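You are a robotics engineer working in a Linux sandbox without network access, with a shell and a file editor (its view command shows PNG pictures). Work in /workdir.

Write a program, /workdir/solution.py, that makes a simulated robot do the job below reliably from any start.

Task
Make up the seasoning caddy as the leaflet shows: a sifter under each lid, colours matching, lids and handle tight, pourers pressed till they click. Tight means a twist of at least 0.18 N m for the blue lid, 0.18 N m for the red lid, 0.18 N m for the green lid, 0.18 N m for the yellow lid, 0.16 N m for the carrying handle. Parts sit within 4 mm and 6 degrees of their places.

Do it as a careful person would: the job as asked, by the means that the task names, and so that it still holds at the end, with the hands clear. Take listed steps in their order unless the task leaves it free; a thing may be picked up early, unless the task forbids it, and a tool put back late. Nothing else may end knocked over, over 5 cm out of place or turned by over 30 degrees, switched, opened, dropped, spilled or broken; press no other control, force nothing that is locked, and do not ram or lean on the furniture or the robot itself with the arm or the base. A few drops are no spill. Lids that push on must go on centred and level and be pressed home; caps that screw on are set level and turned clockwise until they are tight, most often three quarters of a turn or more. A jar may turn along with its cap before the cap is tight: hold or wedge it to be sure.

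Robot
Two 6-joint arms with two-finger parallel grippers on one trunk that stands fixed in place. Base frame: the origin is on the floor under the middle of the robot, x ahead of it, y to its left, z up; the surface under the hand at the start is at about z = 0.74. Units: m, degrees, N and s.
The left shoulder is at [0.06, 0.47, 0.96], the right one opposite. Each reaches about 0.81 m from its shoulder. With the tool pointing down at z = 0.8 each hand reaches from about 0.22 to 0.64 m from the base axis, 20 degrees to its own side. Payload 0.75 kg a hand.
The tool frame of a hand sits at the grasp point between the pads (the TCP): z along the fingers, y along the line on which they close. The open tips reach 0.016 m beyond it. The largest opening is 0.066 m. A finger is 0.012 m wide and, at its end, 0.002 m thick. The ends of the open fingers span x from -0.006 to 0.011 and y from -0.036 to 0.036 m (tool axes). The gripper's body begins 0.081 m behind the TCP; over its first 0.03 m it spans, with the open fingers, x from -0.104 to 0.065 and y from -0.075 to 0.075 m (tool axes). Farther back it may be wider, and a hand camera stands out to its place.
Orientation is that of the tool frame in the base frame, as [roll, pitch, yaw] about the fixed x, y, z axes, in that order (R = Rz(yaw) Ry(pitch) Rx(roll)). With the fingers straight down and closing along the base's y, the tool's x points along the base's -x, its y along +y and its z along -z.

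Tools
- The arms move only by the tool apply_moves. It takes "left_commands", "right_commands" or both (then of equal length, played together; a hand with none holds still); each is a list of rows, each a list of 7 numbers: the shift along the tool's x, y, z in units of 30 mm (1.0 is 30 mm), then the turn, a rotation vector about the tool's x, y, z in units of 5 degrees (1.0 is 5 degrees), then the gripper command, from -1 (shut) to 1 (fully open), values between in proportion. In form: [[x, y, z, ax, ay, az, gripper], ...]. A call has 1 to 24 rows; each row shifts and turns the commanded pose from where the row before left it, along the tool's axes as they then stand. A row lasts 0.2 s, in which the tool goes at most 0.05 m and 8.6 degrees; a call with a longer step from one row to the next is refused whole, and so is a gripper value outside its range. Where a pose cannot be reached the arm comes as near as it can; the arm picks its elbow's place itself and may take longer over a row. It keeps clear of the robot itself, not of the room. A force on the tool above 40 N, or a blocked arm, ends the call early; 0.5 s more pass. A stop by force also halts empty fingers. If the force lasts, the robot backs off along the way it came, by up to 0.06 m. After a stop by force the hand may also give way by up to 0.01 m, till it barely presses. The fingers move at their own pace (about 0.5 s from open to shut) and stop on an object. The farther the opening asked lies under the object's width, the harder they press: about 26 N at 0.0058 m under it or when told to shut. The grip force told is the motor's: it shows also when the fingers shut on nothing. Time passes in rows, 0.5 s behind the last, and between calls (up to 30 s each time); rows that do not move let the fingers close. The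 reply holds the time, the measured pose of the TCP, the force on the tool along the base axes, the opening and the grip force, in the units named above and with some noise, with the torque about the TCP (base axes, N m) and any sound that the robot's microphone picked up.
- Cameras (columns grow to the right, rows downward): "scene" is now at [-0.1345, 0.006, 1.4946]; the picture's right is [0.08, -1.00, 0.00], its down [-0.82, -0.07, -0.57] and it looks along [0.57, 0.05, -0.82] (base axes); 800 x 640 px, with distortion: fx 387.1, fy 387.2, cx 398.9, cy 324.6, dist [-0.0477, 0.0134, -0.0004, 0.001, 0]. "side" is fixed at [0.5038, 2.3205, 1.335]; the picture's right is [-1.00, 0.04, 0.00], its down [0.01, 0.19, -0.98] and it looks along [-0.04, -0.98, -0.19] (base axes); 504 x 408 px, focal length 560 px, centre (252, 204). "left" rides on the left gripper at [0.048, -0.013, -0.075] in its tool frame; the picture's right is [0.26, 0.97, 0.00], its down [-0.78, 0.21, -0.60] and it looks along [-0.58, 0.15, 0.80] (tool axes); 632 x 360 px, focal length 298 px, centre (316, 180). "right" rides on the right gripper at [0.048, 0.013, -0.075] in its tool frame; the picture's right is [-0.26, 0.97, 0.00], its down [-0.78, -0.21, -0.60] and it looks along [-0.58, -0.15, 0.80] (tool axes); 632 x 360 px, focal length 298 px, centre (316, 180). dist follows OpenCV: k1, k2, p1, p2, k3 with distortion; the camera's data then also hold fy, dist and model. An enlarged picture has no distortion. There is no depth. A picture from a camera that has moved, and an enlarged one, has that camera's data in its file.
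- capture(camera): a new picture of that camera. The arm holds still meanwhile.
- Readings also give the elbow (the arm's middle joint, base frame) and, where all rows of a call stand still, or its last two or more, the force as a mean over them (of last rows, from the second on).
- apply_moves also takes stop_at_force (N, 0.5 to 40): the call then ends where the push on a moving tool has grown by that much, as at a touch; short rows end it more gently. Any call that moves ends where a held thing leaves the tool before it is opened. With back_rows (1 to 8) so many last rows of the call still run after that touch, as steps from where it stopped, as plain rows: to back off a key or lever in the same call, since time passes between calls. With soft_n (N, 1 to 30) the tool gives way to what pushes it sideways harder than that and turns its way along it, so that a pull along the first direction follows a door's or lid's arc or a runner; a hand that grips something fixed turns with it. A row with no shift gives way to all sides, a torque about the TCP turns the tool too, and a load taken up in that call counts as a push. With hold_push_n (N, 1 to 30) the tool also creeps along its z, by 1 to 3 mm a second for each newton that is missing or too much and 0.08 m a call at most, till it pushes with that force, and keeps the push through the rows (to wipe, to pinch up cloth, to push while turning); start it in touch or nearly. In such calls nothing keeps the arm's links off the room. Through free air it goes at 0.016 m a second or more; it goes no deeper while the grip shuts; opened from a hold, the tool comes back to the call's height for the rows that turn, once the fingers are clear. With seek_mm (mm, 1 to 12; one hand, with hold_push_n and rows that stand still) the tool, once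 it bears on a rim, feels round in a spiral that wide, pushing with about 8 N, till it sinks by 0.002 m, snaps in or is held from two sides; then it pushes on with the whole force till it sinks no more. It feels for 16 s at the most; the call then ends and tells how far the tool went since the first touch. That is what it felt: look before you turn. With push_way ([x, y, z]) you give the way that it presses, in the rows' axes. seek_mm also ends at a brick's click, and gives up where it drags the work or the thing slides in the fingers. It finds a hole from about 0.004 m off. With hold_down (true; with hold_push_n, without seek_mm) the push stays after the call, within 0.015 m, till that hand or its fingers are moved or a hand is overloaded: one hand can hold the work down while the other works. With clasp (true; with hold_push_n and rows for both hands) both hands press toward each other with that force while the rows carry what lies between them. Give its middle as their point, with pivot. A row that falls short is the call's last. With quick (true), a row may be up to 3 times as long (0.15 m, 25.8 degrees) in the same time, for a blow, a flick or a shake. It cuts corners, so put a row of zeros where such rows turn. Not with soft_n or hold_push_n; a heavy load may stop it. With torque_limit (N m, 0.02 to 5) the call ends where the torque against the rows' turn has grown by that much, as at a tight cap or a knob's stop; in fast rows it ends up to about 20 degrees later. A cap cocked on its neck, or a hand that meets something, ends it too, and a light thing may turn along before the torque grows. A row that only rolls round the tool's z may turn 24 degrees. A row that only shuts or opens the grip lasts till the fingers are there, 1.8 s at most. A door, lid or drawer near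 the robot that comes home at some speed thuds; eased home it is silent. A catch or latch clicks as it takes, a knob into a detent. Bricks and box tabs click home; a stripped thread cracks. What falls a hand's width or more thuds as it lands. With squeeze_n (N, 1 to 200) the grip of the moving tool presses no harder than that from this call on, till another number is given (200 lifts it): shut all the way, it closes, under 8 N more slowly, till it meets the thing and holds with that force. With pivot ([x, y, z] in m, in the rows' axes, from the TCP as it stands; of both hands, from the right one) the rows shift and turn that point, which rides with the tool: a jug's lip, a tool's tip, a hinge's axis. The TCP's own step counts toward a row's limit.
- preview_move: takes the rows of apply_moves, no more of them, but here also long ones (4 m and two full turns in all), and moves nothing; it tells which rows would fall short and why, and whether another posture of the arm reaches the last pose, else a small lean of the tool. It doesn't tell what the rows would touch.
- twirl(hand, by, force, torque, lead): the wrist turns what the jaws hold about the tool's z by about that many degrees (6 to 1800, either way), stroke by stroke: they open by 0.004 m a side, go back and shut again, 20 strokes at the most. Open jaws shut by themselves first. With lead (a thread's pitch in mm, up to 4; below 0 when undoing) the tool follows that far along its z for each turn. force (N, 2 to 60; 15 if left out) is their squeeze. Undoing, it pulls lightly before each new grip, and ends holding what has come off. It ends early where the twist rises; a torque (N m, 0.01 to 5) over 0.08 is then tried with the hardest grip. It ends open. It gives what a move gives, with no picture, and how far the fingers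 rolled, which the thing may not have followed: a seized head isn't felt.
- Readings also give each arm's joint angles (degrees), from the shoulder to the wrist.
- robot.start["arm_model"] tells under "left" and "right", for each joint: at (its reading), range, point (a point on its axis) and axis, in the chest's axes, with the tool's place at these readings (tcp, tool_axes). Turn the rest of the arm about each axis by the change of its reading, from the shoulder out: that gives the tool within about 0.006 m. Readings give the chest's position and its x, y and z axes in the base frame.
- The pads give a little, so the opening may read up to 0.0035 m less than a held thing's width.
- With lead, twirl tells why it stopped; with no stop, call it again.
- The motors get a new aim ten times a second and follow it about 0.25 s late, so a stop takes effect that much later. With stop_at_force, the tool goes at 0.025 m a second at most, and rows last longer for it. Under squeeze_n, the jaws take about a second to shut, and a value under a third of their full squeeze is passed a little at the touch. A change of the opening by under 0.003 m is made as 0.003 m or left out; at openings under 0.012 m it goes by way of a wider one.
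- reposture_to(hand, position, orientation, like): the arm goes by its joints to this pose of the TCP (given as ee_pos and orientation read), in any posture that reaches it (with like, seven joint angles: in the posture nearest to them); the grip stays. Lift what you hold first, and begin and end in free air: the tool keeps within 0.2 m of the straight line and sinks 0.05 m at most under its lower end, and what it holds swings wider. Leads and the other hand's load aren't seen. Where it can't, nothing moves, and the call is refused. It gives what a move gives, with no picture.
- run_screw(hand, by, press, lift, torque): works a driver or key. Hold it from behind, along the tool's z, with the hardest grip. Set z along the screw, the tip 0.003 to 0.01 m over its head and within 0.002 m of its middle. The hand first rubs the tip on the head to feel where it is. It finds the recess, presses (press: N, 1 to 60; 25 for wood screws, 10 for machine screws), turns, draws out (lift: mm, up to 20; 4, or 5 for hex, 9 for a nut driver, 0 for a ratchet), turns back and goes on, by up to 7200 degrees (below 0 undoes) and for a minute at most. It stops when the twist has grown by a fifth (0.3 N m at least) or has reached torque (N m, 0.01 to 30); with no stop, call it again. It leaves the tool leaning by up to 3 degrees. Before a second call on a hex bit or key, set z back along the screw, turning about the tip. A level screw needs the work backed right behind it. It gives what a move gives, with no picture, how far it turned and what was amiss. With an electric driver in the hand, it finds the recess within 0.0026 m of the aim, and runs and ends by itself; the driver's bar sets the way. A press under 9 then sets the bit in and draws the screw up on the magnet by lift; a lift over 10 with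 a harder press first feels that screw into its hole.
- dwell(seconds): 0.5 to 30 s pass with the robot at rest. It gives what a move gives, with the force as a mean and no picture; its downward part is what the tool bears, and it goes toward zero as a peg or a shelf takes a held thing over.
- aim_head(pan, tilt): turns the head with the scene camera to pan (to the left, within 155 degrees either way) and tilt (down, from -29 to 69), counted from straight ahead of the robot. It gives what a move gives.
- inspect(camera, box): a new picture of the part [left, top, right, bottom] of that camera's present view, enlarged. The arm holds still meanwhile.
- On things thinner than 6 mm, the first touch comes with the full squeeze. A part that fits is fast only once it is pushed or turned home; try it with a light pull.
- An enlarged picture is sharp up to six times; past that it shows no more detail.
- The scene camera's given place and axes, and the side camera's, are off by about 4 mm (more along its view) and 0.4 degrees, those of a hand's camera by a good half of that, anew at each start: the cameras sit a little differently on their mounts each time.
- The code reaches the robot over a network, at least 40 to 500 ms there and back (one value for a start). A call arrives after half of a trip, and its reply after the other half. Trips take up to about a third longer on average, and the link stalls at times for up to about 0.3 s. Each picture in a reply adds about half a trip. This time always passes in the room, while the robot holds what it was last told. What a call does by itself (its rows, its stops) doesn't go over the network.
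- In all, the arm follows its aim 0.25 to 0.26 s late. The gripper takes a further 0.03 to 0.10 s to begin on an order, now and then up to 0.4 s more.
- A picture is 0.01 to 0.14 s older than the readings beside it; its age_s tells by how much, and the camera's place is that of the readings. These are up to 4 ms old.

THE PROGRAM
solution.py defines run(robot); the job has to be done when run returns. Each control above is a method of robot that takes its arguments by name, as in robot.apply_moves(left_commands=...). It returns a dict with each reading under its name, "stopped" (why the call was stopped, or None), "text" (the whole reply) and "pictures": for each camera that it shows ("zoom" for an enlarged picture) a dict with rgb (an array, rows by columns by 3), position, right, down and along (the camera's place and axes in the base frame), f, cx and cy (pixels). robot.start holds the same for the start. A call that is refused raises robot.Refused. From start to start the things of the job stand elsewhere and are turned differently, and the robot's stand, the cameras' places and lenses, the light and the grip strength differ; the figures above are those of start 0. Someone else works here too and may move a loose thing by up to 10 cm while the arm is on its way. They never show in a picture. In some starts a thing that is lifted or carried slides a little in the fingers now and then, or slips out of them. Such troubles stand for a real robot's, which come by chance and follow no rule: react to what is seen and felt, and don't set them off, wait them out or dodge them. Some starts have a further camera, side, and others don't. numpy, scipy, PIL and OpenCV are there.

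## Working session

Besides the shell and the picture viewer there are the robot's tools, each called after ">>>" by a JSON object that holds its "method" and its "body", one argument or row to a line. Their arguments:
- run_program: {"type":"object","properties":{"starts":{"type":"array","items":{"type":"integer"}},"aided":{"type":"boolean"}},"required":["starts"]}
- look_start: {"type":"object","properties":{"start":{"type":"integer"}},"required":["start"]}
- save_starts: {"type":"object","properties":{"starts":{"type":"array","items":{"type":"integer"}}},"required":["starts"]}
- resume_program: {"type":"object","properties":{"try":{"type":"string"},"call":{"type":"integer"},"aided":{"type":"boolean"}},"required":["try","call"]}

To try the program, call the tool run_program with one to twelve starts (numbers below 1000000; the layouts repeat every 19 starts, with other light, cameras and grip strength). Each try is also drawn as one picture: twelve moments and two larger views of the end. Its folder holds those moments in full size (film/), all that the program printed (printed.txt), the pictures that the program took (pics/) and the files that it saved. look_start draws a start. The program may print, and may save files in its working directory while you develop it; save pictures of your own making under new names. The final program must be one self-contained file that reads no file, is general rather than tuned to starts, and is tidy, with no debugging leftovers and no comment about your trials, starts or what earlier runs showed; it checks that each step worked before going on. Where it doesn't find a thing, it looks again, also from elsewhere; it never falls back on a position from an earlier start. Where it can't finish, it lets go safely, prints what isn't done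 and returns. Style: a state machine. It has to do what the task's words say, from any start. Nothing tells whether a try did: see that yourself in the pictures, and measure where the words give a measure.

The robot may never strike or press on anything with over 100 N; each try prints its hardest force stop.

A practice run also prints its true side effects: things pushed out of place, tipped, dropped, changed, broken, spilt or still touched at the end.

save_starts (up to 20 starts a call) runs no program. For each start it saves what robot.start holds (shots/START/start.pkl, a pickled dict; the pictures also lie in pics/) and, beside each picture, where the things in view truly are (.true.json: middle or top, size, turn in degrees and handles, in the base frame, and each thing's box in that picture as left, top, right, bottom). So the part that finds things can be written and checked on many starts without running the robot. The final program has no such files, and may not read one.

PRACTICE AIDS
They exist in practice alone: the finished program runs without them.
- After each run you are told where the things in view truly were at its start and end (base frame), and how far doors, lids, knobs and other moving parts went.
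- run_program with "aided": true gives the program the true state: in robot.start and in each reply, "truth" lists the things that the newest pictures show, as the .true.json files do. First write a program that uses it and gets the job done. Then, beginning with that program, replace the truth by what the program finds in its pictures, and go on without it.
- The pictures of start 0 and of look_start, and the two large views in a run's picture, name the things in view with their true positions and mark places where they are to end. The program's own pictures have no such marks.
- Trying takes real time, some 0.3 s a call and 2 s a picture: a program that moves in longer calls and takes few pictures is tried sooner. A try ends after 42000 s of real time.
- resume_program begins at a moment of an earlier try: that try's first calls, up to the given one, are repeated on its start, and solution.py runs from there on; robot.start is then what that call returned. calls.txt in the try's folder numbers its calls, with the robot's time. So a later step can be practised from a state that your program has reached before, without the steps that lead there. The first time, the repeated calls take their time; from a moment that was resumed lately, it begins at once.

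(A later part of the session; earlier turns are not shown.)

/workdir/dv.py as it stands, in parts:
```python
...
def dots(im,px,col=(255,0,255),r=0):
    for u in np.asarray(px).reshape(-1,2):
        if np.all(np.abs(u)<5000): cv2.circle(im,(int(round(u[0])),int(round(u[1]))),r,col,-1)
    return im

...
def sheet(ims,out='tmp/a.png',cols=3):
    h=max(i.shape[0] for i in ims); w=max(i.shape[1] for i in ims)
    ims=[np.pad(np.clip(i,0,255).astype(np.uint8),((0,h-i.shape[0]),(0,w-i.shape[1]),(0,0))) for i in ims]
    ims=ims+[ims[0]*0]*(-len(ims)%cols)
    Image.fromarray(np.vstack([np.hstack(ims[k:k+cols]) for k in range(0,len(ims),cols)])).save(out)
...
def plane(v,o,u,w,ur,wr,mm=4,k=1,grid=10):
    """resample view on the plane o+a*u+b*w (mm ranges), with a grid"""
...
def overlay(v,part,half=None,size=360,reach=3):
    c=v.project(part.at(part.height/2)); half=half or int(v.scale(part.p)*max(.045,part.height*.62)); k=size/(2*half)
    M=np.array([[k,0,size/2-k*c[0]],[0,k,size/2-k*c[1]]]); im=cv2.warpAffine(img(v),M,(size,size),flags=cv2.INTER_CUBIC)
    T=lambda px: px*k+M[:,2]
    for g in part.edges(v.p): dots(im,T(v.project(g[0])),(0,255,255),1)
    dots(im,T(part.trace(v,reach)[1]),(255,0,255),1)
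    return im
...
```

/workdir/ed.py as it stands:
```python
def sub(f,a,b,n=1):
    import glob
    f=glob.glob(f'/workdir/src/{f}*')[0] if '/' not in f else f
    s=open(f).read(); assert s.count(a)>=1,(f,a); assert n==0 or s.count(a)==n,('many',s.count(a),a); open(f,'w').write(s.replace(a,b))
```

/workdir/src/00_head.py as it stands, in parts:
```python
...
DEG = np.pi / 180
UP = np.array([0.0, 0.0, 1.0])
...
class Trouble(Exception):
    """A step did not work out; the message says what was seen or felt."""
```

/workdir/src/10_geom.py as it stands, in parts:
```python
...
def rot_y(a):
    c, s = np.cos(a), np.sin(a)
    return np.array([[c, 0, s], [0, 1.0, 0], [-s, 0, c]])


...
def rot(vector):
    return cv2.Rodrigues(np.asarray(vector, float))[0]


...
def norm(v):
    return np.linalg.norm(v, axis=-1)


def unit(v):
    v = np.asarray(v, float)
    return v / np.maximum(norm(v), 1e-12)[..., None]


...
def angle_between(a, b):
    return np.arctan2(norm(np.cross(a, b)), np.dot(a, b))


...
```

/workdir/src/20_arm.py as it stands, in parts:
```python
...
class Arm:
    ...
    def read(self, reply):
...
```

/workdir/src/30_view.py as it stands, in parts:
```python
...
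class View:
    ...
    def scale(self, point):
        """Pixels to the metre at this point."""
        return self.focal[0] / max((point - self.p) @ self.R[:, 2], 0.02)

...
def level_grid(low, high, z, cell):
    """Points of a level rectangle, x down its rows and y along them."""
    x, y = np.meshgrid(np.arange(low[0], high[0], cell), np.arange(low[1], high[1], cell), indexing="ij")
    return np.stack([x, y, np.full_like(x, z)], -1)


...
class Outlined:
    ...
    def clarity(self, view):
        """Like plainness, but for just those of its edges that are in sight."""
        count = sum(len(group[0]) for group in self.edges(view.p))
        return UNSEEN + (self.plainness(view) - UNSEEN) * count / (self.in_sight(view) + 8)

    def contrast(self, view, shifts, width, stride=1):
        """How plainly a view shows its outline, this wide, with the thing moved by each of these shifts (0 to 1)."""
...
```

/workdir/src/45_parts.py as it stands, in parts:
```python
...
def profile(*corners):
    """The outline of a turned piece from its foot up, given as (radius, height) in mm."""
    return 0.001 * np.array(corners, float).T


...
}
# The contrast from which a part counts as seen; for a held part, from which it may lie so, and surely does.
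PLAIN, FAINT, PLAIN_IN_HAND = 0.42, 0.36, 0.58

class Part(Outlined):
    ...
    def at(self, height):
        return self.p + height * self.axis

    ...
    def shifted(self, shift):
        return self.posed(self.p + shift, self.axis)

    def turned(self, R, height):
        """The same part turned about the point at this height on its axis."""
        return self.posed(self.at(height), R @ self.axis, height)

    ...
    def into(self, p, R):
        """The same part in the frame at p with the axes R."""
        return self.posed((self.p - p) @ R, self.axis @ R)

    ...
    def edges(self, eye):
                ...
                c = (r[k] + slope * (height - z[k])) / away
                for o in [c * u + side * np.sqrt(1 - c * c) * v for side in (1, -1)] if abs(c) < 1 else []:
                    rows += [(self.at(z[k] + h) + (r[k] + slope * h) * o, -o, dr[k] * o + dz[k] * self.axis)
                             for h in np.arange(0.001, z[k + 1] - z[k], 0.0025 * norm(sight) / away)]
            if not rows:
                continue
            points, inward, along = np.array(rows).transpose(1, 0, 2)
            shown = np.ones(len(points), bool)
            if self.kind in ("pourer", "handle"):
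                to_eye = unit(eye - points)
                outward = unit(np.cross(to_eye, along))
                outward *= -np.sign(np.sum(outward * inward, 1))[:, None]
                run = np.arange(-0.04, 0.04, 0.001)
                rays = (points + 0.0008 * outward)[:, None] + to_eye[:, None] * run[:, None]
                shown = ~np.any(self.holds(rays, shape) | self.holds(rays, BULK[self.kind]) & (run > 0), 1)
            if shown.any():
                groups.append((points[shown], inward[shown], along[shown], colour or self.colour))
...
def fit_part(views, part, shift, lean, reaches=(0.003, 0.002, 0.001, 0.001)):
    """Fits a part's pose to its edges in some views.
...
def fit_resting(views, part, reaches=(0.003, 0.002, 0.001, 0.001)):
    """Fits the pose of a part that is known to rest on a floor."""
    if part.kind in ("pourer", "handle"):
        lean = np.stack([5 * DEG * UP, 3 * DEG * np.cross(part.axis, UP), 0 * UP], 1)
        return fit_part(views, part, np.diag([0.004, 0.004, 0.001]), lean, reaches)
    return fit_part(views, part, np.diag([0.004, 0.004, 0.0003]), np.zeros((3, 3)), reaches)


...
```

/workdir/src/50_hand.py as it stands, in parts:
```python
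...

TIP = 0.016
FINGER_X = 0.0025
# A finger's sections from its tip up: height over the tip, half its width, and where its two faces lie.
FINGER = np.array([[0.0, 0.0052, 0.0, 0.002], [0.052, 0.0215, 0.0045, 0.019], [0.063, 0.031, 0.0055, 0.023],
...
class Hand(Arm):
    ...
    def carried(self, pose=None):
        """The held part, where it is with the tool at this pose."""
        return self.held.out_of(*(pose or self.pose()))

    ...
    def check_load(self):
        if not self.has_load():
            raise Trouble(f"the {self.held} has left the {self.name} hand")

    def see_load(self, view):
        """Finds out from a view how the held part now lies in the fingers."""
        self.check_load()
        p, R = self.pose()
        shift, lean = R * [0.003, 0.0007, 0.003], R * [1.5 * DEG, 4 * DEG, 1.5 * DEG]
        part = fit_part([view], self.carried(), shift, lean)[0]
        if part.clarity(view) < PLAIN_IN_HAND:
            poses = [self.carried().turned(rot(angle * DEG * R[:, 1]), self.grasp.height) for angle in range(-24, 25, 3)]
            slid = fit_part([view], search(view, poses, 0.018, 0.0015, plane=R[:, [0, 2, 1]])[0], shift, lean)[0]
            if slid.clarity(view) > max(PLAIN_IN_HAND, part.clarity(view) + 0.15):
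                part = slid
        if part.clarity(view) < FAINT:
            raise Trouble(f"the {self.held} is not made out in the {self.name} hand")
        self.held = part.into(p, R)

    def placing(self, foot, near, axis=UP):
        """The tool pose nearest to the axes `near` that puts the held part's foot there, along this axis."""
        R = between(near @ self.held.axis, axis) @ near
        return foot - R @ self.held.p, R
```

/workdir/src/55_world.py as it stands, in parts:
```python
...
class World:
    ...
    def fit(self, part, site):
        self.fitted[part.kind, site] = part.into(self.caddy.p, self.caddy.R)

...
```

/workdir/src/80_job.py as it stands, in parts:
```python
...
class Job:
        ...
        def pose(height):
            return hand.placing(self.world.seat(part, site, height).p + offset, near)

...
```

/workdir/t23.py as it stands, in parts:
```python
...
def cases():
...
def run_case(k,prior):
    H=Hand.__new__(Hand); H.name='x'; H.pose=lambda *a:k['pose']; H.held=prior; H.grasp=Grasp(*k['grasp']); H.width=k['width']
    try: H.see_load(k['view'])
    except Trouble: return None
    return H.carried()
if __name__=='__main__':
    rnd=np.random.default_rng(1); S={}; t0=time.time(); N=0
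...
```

View /workdir/tmp/a.png

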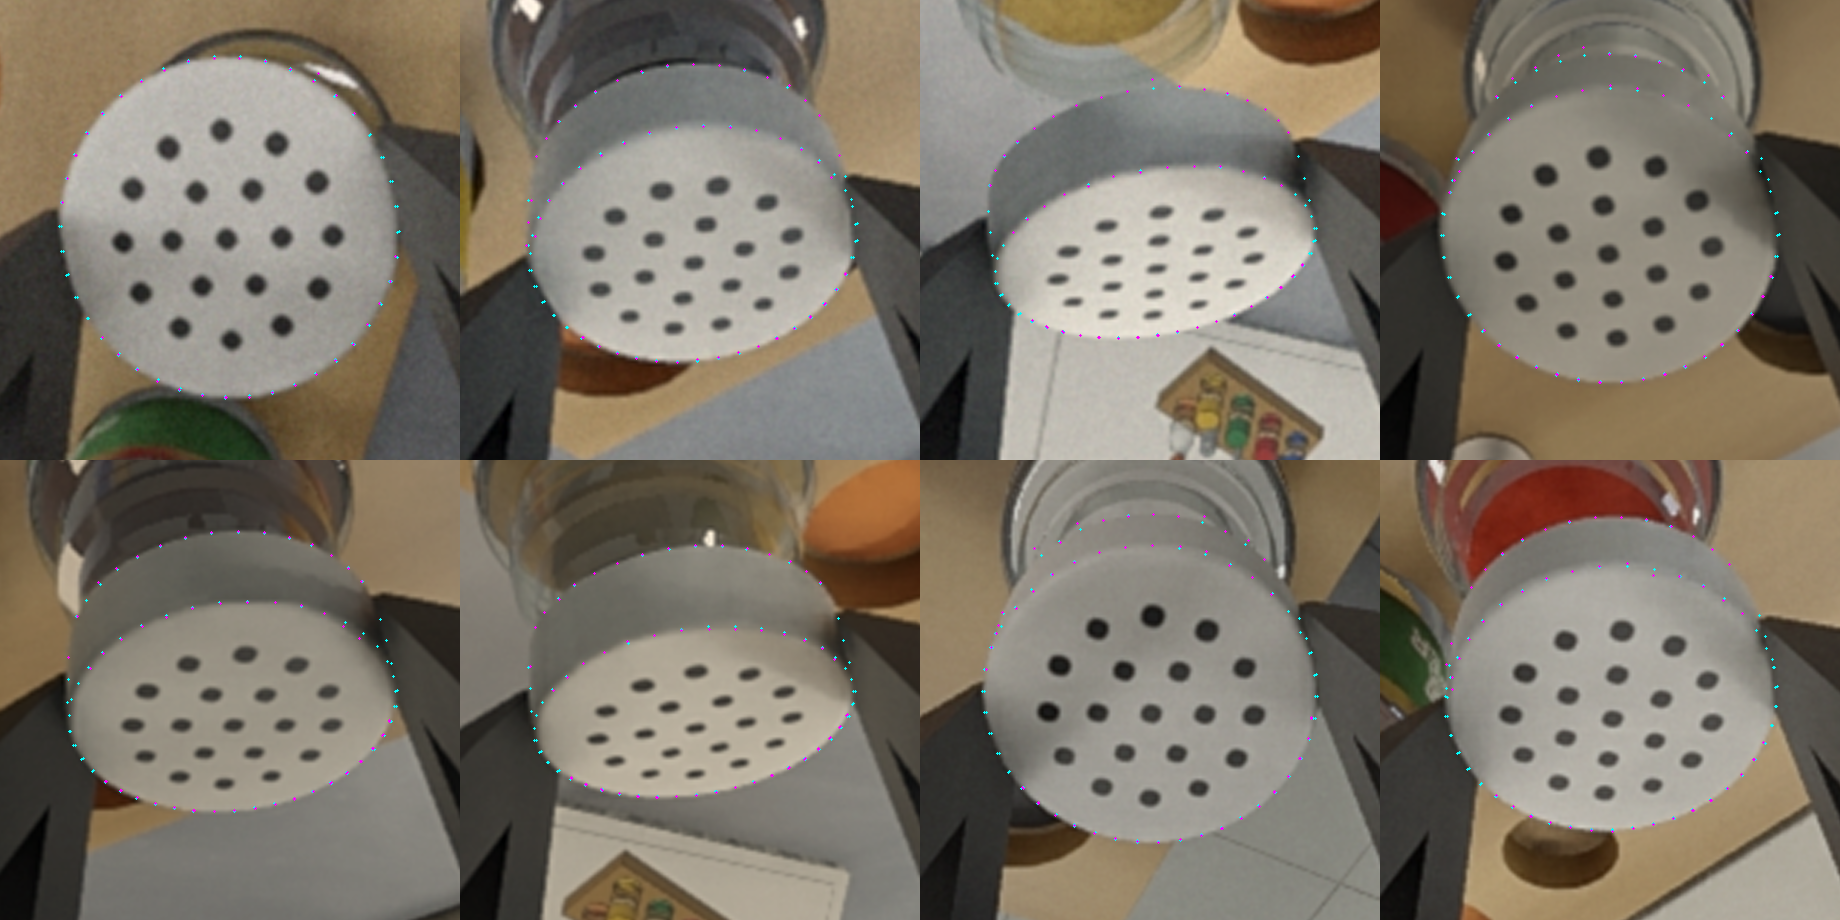

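```bash
cd /workdir && python3 - <<'E'
from ed import sub
s=open('src/50_hand.py').read()
a=s.index('    def see_load(self, view):'); b=s.index('    def placing(')
s=s[:a]+'''    def see_load(self, view):
        """Finds out from a view how the held part now lies in the fingers, in which it may have slid or turned."""
        self.check_load()
        (p, R), last, height = self.pose(), self.carried(), self.grasp.height
        across = np.cross(last.axis, R[:, 1])
        # A part that hangs straight down slides along its axis; one that was picked up lying, any way.
        spread = np.array([0.004, 0.003, 4 * DEG] if last.kind in LYING else [0.004, 0.0012, 2 * DEG])

        def toll(shifts, turn):
            return TOLL * np.hypot(np.hypot(shifts @ last.axis / spread[0], shifts @ across / spread[1]), turn / spread[2]) ** POWER

        shifts = level_grid((-0.018, -0.009), (0.0091, 0.0091), 0, 0.0015).reshape(-1, 3) @ [last.axis, across, 0 * UP]
        turns = np.arange(-24, 25, 3) * DEG
        poses = [last.turned(rot(turn * R[:, 1]), height) for turn in turns]
        scores = np.array([pose.contrast(view, shifts, 0.0012, 2) - toll(shifts, turn) for pose, turn in zip(poses, turns)])
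        starts = [last]
        for _ in range(4):
            k, j = np.unravel_index(scores.argmax(), scores.shape)
            starts.append(poses[k].shifted(shifts[j]))
            scores[np.ix_(np.abs(turns - turns[k]) < 4 * DEG, norm(shifts - shifts[j]) < 0.003)] = -1
        fits = [fit_part([view], start, R * [SH, 0.0007, SH], R * [1, LE, 1] * DEG, REACH)[0] for start in starts]
        part = max(fits, key=lambda fit: fit.clarity(view) - toll(fit.at(height) - last.at(height),
                                                                  angle_between(fit.axis, last.axis)))
        if part.clarity(view) < FAINT:
            raise Trouble(f"the {self.held} is not made out in the {self.name} hand")
        self.held = part.into(p, R)

'''+s[b:]
s=s.replace('TIP = 0.016\n','TIP = 0.016\nTOLL, POWER, SH, LE, REACH = 0.02, 1.0, 0.0015, 1.0, (0.002, 0.001, 0.001)\n')
open('src/50_hand.py','w').write(s)
sub('45','''# The contrast from which a part counts as seen; for a held part, from which it may lie so, and surely does.
PLAIN, FAINT, PLAIN_IN_HAND = 0.42, 0.36, 0.58''','''# The kinds that rest on their sides.
LYING = ("pourer", "handle")
# The contrast from which a part counts as seen, and from which it does in the hand.
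PLAIN, FAINT = 0.42, 0.36''')
sub('45','if self.kind in ("pourer", "handle"):','if self.kind in LYING:')
sub('45','if part.kind in ("pourer", "handle"):','if part.kind in LYING:')
s=open('t23.py').read()
a=s.index("if __name__")
s=s[:a]+'''def evaluate(C,show=True,reps=2):
    rnd=np.random.default_rng(1); S={}; t0=time.time(); N=0
    for k in C:
        p,R=k['pose']; base=run_case(k,k['held']); N+=1
        def err(c): return (99,99,99) if c is None else (norm((c.middle-k['true'][0])[:2])*1e3,(c.middle-k['true'][0])[2]*1e3,abs(np.arccos(c.axis[2])/DEG-k['true'][1]))
        e=err(base); bad=lambda e:e[0]>2 or abs(e[1])>3.5 or e[2]>2.5
        if bad(e) and show: print('BASE',k['name'],k['held'],'ang %.0f'%(k['grasp'].angle/DEG),np.round(e,1),base and round(base.clarity(k['view']),2))
        S.setdefault(k['held'].kind,[]).append([bad(e),0,0,0])
        pert=[(rnd.uniform(2,11)*1e-3,rnd.normal(0,.001,3),rnd.normal(0,1),rnd.random()) for j in range(reps)]
        if bad(e): continue
        for d,n,a,u in pert:
            lying=base.kind in LYING; sh=R.T@(d*UP)*(.6 if lying else 1)+n*(3 if lying else 1); sh[1]=0; ang=a*(6 if u<.15 or lying else 1)*DEG
            prior=base.into(p,R).turned(rot_y(ang),k['grasp'].height).shifted(sh); c=run_case(k,prior); e=err(c); N+=1
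            S[k['held'].kind][-1][1:]+=np.array([1,c is None,c is not None and bad(e)])
            if bad(e) and show: print('   slid',k['name'],k['held'],'ang %.0f'%(k['grasp'].angle/DEG),np.round(sh*1e3),round(ang/DEG),np.round(e,1),c and round(c.clarity(k['view']),2),round(base.clarity(k['view']),2))
    print(*['%s %d %s'%(kind,len(v),np.sum(v,0)) for kind,v in S.items()],'%.2f s each'%((time.time()-t0)/N),flush=True)
if __name__=='__main__':
    evaluate([k for k in cases() if len(sys.argv)<2 or k['held'].kind in sys.argv[1:]])
'''
open('t23.py','w').write(s)
E
python3 t23.py 2>&1 | tail -50
```

```text
   slid start39:406 red lid ang 10 [-2.  0. -9.] 1 [1.2 0.6 5.6] 0.82 0.78
   slid start39:406 red lid ang 10 [-1.  0. -5.] 2 [1.1 0.1 2.6] 0.82 0.78
   slid start39:526 green lid ang 20 [ 0.  0. -5.] -8 [ 0.2 -1.5  3.8] 0.8 0.8
   slid start39:765 black cruet ang 0 [  1.   0. -12.] -2 [ 2.1 -0.4  4.1] 0.43 0.49
   slid start39:765 black cruet ang 0 [  0.   0. -10.] 1 [ 2.  11.1  1. ] 0.46 0.49
BASE start39:767 black cruet ang 0 [ 1.9 -5.7  2.6] 0.57
   slid start39:787 orange cruet ang 10 [ 0.  0. -7.] -1 [2.6 3.9 1.6] 0.71 0.7
   slid start39:787 orange cruet ang 10 [-1.  0. -8.] 0 [2.5 4.8 0.9] 0.71 0.7
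   slid start39:789 orange cruet ang 10 [-1.  0. -8.] 1 [2.  4.8 0.8] 0.71 0.7
BASE start39:812 black pourer ang 45 [ 2.3 -0.9  4.3] 0.87
BASE start39:814 black pourer ang 45 [ 2.3 -1.1  2.5] 0.87
BASE start39:850 orange pourer ang 45 [ 2.9 -1.2  5.2] 0.77
   slid start39:852 orange pourer ang 45 [-3.  0. -8.] -1 [2.  1.  1.3] 0.76 0.77
   slid start39:852 orange pourer ang 45 [-4.  0. -1.] 11 [ 1.4 -1.1  4. ] 0.8 0.77
   slid start39:893 holder ang 0 [-0.  0. -9.] -6 [ 5.6 -2.6  8.4] 0.79 0.73
   slid start39:915 handle ang -70 [ 1.  0. -3.] -21 [4.6 0.1 3.8] 0.65 0.67
   slid start39:917 handle ang -70 [ 3.  0. -4.] -14 [4.4 0.5 3.9] 0.62 0.65
   slid start42:99 blue jar ang 0 [ 1.  0. -7.] 0 [3.4 4.9 8.3] 0.57 0.47
   slid start42:99 blue jar ang 0 [  0.   0. -10.] 1 [ 1.2 -0.5  8.4] 0.57 0.47
   slid start42:101 blue jar ang 0 [-1.  0. -6.] 1 [ 2.7 -3.3  7.9] 0.57 0.46
   slid start42:101 blue jar ang 0 [  0.   0. -10.] -1 [ 1.1 -3.7  7.4] 0.57 0.46
BASE start42:123 red jar ang 0 [ 1.  -5.2  2.9] 0.56
BASE start42:125 red jar ang 0 [ 1.  -6.3  0.7] 0.57
BASE start42:146 green jar ang 0 [ 1.1 -8.8  5.2] 0.51
BASE start42:168 green jar ang 0 [ 1.5 -4.3  3.2] 0.57
   slid start42:192 green jar ang 0 [ -0.   0. -11.] -3 [1.8 0.3 4.1] 0.57 0.57
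   slid start42:192 green jar ang 0 [ 0.  0. -6.] 1 [2.  3.2 4.1] 0.57 0.57
   slid start42:194 green jar ang 0 [ 0.  0. -9.] 0 [2.  5.4 2. ] 0.57 0.56
   slid start42:218 yellow jar ang 10 [-1.  0. -6.] -2 [1.3 4.8 0.7] 0.79 0.78
   slid start42:218 yellow jar ang 10 [-1.  0. -8.] 0 [1.1 3.6 0.2] 0.79 0.78
   slid start42:227 yellow jar ang 10 [ 0.  0. -4.] -2 [2.  5.1 0.9] 0.79 0.78
   slid start42:227 yellow jar ang 10 [ 0.  0. -5.] 0 [2.1 5.2 0.8] 0.79 0.78
   slid start42:233 yellow jar ang 10 [ 1.  0. -0.] 0 [2.  5.2 0.9] 0.79 0.78
   slid start42:233 yellow jar ang 10 [ 0.  0. -5.] 9 [1.6 3.7 0.2] 0.78 0.78
   slid start42:242 yellow jar ang 10 [ -0.   0. -12.] -1 [1.4 3.9 0.5] 0.8 0.79
   slid start42:242 yellow jar ang 10 [-1.  0. -8.] 1 [1.9 5.5 0.9] 0.79 0.79
   slid start42:252 yellow jar ang 10 [-1.  0. -3.] -1 [1.6 3.6 0.6] 0.79 0.78
   slid start42:307 sifter ang 10 [-1.  0. -6.] 1 [1.1 0.4 2.7] 0.9 0.91
   slid start42:414 blue lid ang 0 [ 0.  0. -5.] 1 [ 0.3 -0.2  3.8] 0.56 0.57
BASE start42:423 blue lid ang 0 [ 1.5 -0.6  2.5] 0.53
   slid start42:537 red lid ang 10 [-2.  0. -6.] 1 [ 1.1 -1.3  3.3] 0.82 0.83
   slid start42:539 red lid ang 10 [-3.  0. -7.] 2 [1.5 1.1 5.6] 0.8 0.77
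   slid start47:115 blue jar ang 0 [ 1.  0. -6.] -1 [1.3 4.1 0.8] 0.69 0.73
   slid start47:137 red jar ang 0 [ 1.  0. -8.] 0 [2.4 7.6 1.2] 0.67 0.65
   slid start47:137 red jar ang 0 [-2.  0. -8.] -1 [ 2.2 -0.1  6.8] 0.57 0.65
   slid start47:139 red jar ang 0 [  0.   0. -10.] 0 [ 1.8 -3.   5.7] 0.57 0.64
   slid start47:139 red jar ang 0 [ 0.  0. -9.] -2 [2.5 2.  7.5] 0.57 0.64
   slid start47:188 yellow jar ang 20 [ 0.  0. -6.] -3 [1.8 4.4 1.7] 0.8 0.82
   slid start47:291 sifter ang 20 [-2.  0. -7.] 5 [2.7 2.  3.4] 0.9 0.91
handle 5 [ 0 10  0  3] jar 38 [ 4 68  0 34] sifter 33 [ 0 66  0  4] lid 22 [ 1 42  0 13] cruet 4 [1 6 0 5] pourer 4 [3 2 0 2] holder 2 [0 4 0 1] 0.15 s each
```

```bash
cd /workdir && python3 - <<'E'
from ed import sub
sub('45','"lid": [(None, profile((0, 0), (23.3, 0), (23.3, 22.6), (0, 22.6)))],','"lid": [(None, profile((0, 0), (23.3, 0), (23.3, 22.6), (0, 22.6))), ("steel", profile((22.8, 22.6), (0, 22.6)))],')
E
cat > t25.py <<'E'
import t23,dv
from t23 import *
C=[k for k in cases() if k['held'].kind not in('jar','cruet','holder') or k['grasp'].angle>15*DEG]
print([(k['name'],round(k['grasp'].angle/DEG)) for k in C if k['held'].kind=='jar'])
for P in [(.02,1,.0015,1),(.03,1,.0015,1),(.02,1,.0015,.3),(.04,.6,.0015,.5),(.02,1,.0006,.5),(.01,1.4,.001,.5)]:
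    dv.TOLL,dv.POWER,dv.SH,dv.LE=P; print(P,end=' '); evaluate(C,False)
E
python3 t25.py
```

```text
[('start38:160', 20), ('start38:162', 20), ('start39:164', 20), ('start39:166', 20), ('start47:188', 20), ('start47:190', 20)]
(0.02, 1, 0.0015, 1) handle 5 [ 0 10  0  4] jar 6 [ 0 12  0  3] sifter 33 [ 0 66  0  4] lid 22 [ 1 42  0  2] pourer 4 [3 2 0 1] 0.22 s each
(0.03, 1, 0.0015, 1) handle 5 [ 0 10  0  3] jar 6 [ 0 12  0  3] sifter 33 [ 0 66  0  6] lid 22 [ 1 42  0  2] pourer 4 [2 4 0 3] 0.23 s each
(0.02, 1, 0.0015, 0.3) handle 5 [ 0 10  0  1] jar 6 [ 0 12  0  3] sifter 33 [ 0 66  0  8] lid 22 [ 0 44  0  4] pourer 4 [4 0 0 0] 0.21 s each
(0.04, 0.6, 0.0015, 0.5) handle 5 [ 0 10  0  3] jar 6 [2 8 0 2] sifter 33 [ 1 64  0 10] lid 22 [ 0 44  2  3] pourer 4 [2 4 0 3] 0.18 s each
(0.02, 1, 0.0006, 0.5) handle 5 [ 0 10  0  2] jar 6 [ 1 10  0  3] sifter 33 [ 1 64  0  7] lid 22 [ 1 42  0  3] pourer 4 [2 4 0 4] 0.19 s each
(0.01, 1.4, 0.001, 0.5) handle 5 [ 0 10  0  1] jar 6 [ 1 10  0  1] sifter 33 [ 0 66  0 13] lid 22 [ 1 42  0  3] pourer 4 [2 4 0 4] 0.20 s each
```

```bash
cd /workdir && cat > t26.py <<'E'
from t23 import *
C=[k for k in cases() if k['held'].kind not in('jar','cruet','holder') or k['grasp'].angle>15*DEG]
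evaluate(C)
ims=[]
for k in C:
    if k['name'] in('start39:812','start39:850','start38:160','start47:188'):
        for f in (k['est'],run_case(k,k['held'])): ims.append(overlay(k['view'],f,half=int(k['view'].scale(f.p)*.034),size=460))
sheet(ims,cols=4)
E
python3 t26.py
```

```text
   slid _start7:1552 handle ang -70 [ 6.  0. -5.] 5 [2.2 0.  0.5] 0.69 0.67
   slid start38:160 yellow jar ang 20 [-0.  0. -7.] 2 [2.2 3.2 0.6] 0.8 0.8
   slid start38:256 sifter ang -20 [ 3.  0. -9.] 9 [0.3 0.4 5.3] 0.89 0.91
   slid start38:277 blue lid ang 0 [  1.   0. -12.] -1 [ 0.9 -0.4  2.6] 0.66 0.65
   slid start39:166 yellow jar ang 20 [-4.  0. -6.] 0 [2.3 2.3 0.9] 0.82 0.83
   slid start39:166 yellow jar ang 20 [ -4.   0. -10.] 5 [2.5 2.5 0.8] 0.83 0.83
   slid start39:214 sifter ang 10 [-2.  0. -9.] -15 [ 3.  -4.8  4.4] 0.89 0.91
BASE start39:812 black pourer ang 45 [ 2.3 -0.9  4.3] 0.87
BASE start39:814 black pourer ang 45 [ 2.3 -1.1  2.5] 0.87
BASE start39:850 orange pourer ang 45 [ 2.9 -1.2  5.2] 0.77
   slid start39:852 orange pourer ang 45 [-7.  0. -0.] 1 [ 1.8 -1.   3. ] 0.81 0.77
   slid start39:917 handle ang -70 [-4.  0. -1.] -8 [4.2 0.1 3.9] 0.62 0.65
   slid start39:924 handle ang -70 [-2.  0.  3.] -5 [ 4. -0.  4.] 0.68 0.64
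   slid start39:924 handle ang -70 [ 5.  0. -3.] 10 [4.3 0.5 4. ] 0.68 0.64
   slid start42:284 sifter ang 0 [ 1.  0. -5.] -8 [ 3.1 -5.7  9.3] 0.82 0.77
   slid start42:338 sifter ang 10 [  0.   0. -10.] 0 [1.7 0.7 2.9] 0.9 0.9
BASE start42:423 blue lid ang 0 [ 1.1 -0.1  2.5] 0.59
   slid start42:776 green lid ang -20 [  4.   0. -10.] -4 [ 0.9 -0.1  2.6] 0.75 0.75
handle 5 [ 0 10  0  4] jar 6 [ 0 12  0  3] sifter 33 [ 0 66  0  4] lid 22 [ 1 42  0  2] pourer 4 [3 2 0 1] 0.19 s each
```

View /workdir/tmp/a.png

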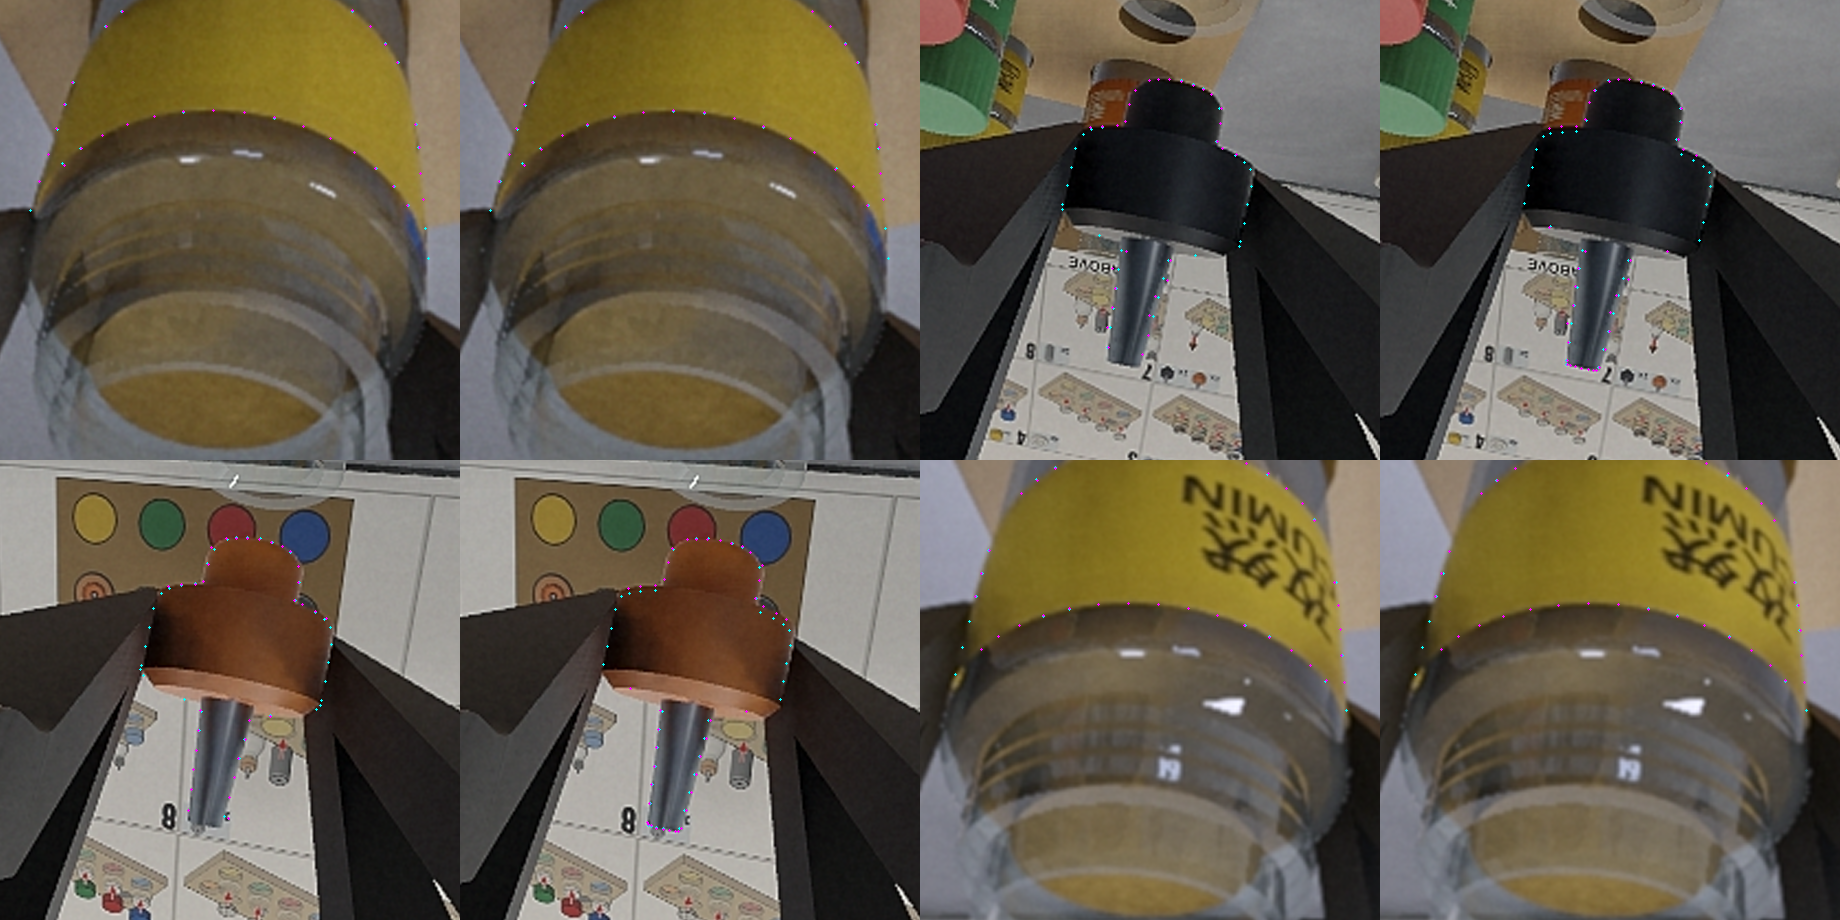

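```bash
cd /workdir && python3 - <<'E'
from ed import sub
sub('45','''                for j, way, shown in ((k - 1, -1, (below > 0.15) & (above < 0)), (k, 1, (above > 0.15) & (below < 0))):''','''                least = 0.01 if 0 < k < len(dr) else 0.15
                for j, way, shown in ((k - 1, -1, (below > least) & (above < 0)), (k, 1, (above > least) & (below < 0))):''')
E
cat > t27.py <<'E'
from t23 import *
ims=[]
for k in cases():
    if k['name'] in('start39:812','start39:850'):
        f=k['est']; v=k['view']; s=v.p-f.at(.015); u=unit(np.cross(f.axis,s)); print(angle_between(s,f.axis)/DEG,norm(s))
        im=plane(v,f.p,u,f.axis,(-17,17),(-4,45),mm=16,k=1.5,grid=5)
        for g in f.edges(v.p):
            d=g[0]-v.p; n=np.cross(u,f.axis); X=v.p+d*((f.p-v.p)@n/(d@n))[:,None]-f.p
            dots(im,np.stack([(X@u*1e3+17)*16,(45-X@f.axis*1e3)*16],1),(0,255,0),2)
        ims.append(im)
sheet(ims,cols=2)
E
python3 t27.py
```

```text
72.93094343249878 0.09543444000467535
71.5018970372615 0.09456292671271346
```

View /workdir/tmp/a.png

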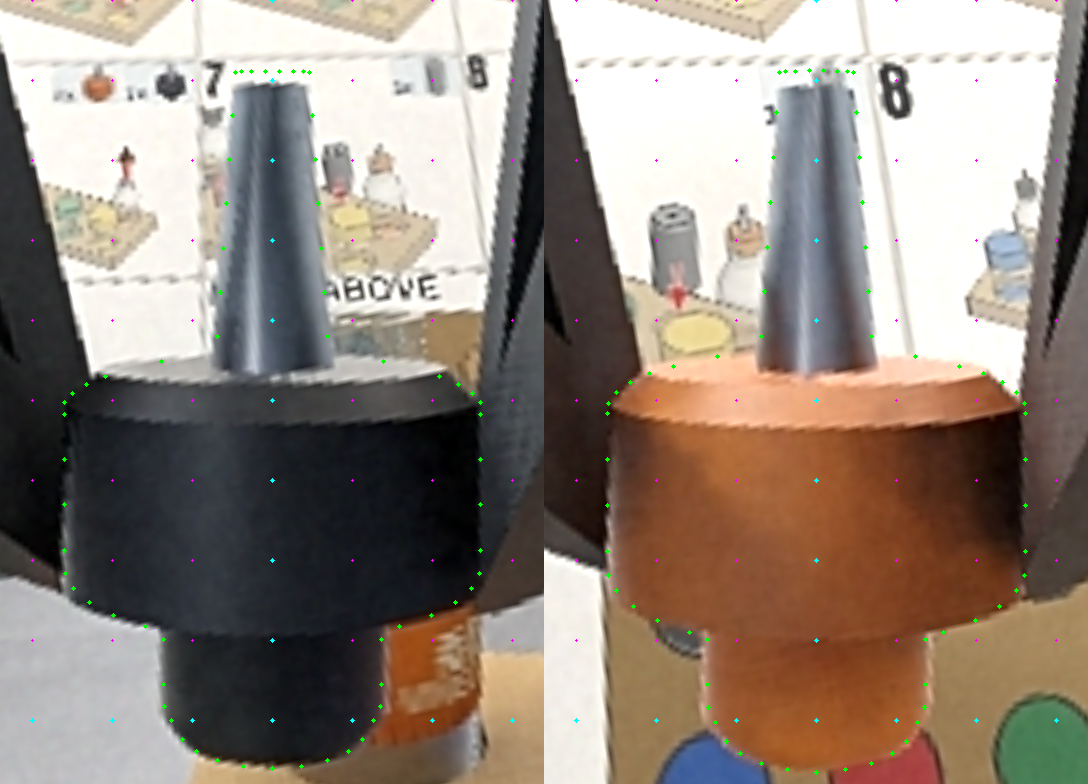

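```bash
cd /workdir && python3 - <<'E'
from ed import sub
sub('45','"pourer": profile((6.8, 0), (6.8, 10.2), (12.9, 10.3), (12.9, 20), (3.5, 23), (2.3, 40.5)),','"pourer": profile((6.8, 0), (6.8, 10.1), (12.9, 10.2), (12.9, 20), (10.9, 22), (3.7, 22.1), (2.4, 39.9)),')
sub('45','''    "pourer": [(None, profile((0, 0), (6, 0), (6.8, 1.5), (6.8, 10.3), (12.9, 10.3), (12.9, 20), (3.5, 23))),
               ("steel", profile((3.5, 23), (2.3, 40.5), (0, 40.5)))],''','''    "pourer": [(None, profile((0, 0), (6, 0), (6.8, 1.5), (6.8, 10.2), (12.9, 10.2), (12.9, 20), (10.9, 22), (0, 22))),
               ("steel", profile((3.7, 22), (2.4, 39.9), (0, 39.9)))],''')
sub('50','''        starts = [last]
''','''        starts = [last]
''')
E
sed -i "s/^C=.*/C=[k for k in cases() if k['held'].kind in('pourer','handle')]/; s/^evaluate(C)/evaluate(C,reps=6)/; s/'start38:160','start47:188'/'start39:917','start39:924'/; s/int(k\['view'\].scale(f.p)\*.034)/None/" t26.py; python3 t26.py
```

```text
   slid _start7:1552 handle ang -70 [2. 0. 1.] 0 [5.7 0.4 2.3] 0.67 0.65
   slid _start7:1554 handle ang -70 [4. 0. 0.] -5 [4.3 1.8 2.5] 0.67 0.67
   slid _start7:1554 handle ang -70 [ 3.  0. -4.] -7 [3.8 0.6 2.7] 0.66 0.67
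BASE start39:812 black pourer ang 45 [ 4.5 -2.2  2. ] 0.79
   slid start39:814 black pourer ang 45 [-3.  0. -6.] 3 [ 7.1 -3.7  5.7] 0.8 0.75
   slid start39:814 black pourer ang 45 [-5.  0. -4.] -3 [ 5.6 -2.7  3.2] 0.77 0.75
   slid start39:814 black pourer ang 45 [-6.  0. -5.] -5 [ 1.7 -0.5  3.8] 0.73 0.75
   slid start39:814 black pourer ang 45 [-3.  0. -7.] 9 [ 3.6 -1.3 13.8] 0.75 0.75
   slid start39:852 orange pourer ang 45 [-1.  0.  3.] 12 [ 5.1 -2.9  6.2] 0.72 0.69
   slid start39:852 orange pourer ang 45 [-2.  0. -5.] -3 [ 0.5 -0.6  5.1] 0.72 0.69
BASE start39:915 handle ang -70 [ 4.4 -0.3  4.2] 0.66
   slid start39:917 handle ang -70 [4. 0. 1.] -3 [4.2 0.2 4. ] 0.65 0.67
   slid start39:917 handle ang -70 [ 4.  0. -1.] -15 [4.3 0.2 4. ] 0.65 0.67
   slid start39:917 handle ang -70 [ 4.  0. -0.] -5 [4.1 0.1 4. ] 0.65 0.67
   slid start39:924 handle ang -70 [-1.  0. -1.] -5 [ 3.9 -0.1  4.1] 0.7 0.67
   slid start39:924 handle ang -70 [ 7.  0. -1.] -5 [4.2 0.2 4. ] 0.7 0.67
   slid start39:924 handle ang -70 [ 3.  0. -2.] -3 [4.1 0.1 4.1] 0.7 0.67
handle 5 [ 1 24  0  9] pourer 4 [ 1 18  0  6] 0.21 s each
```

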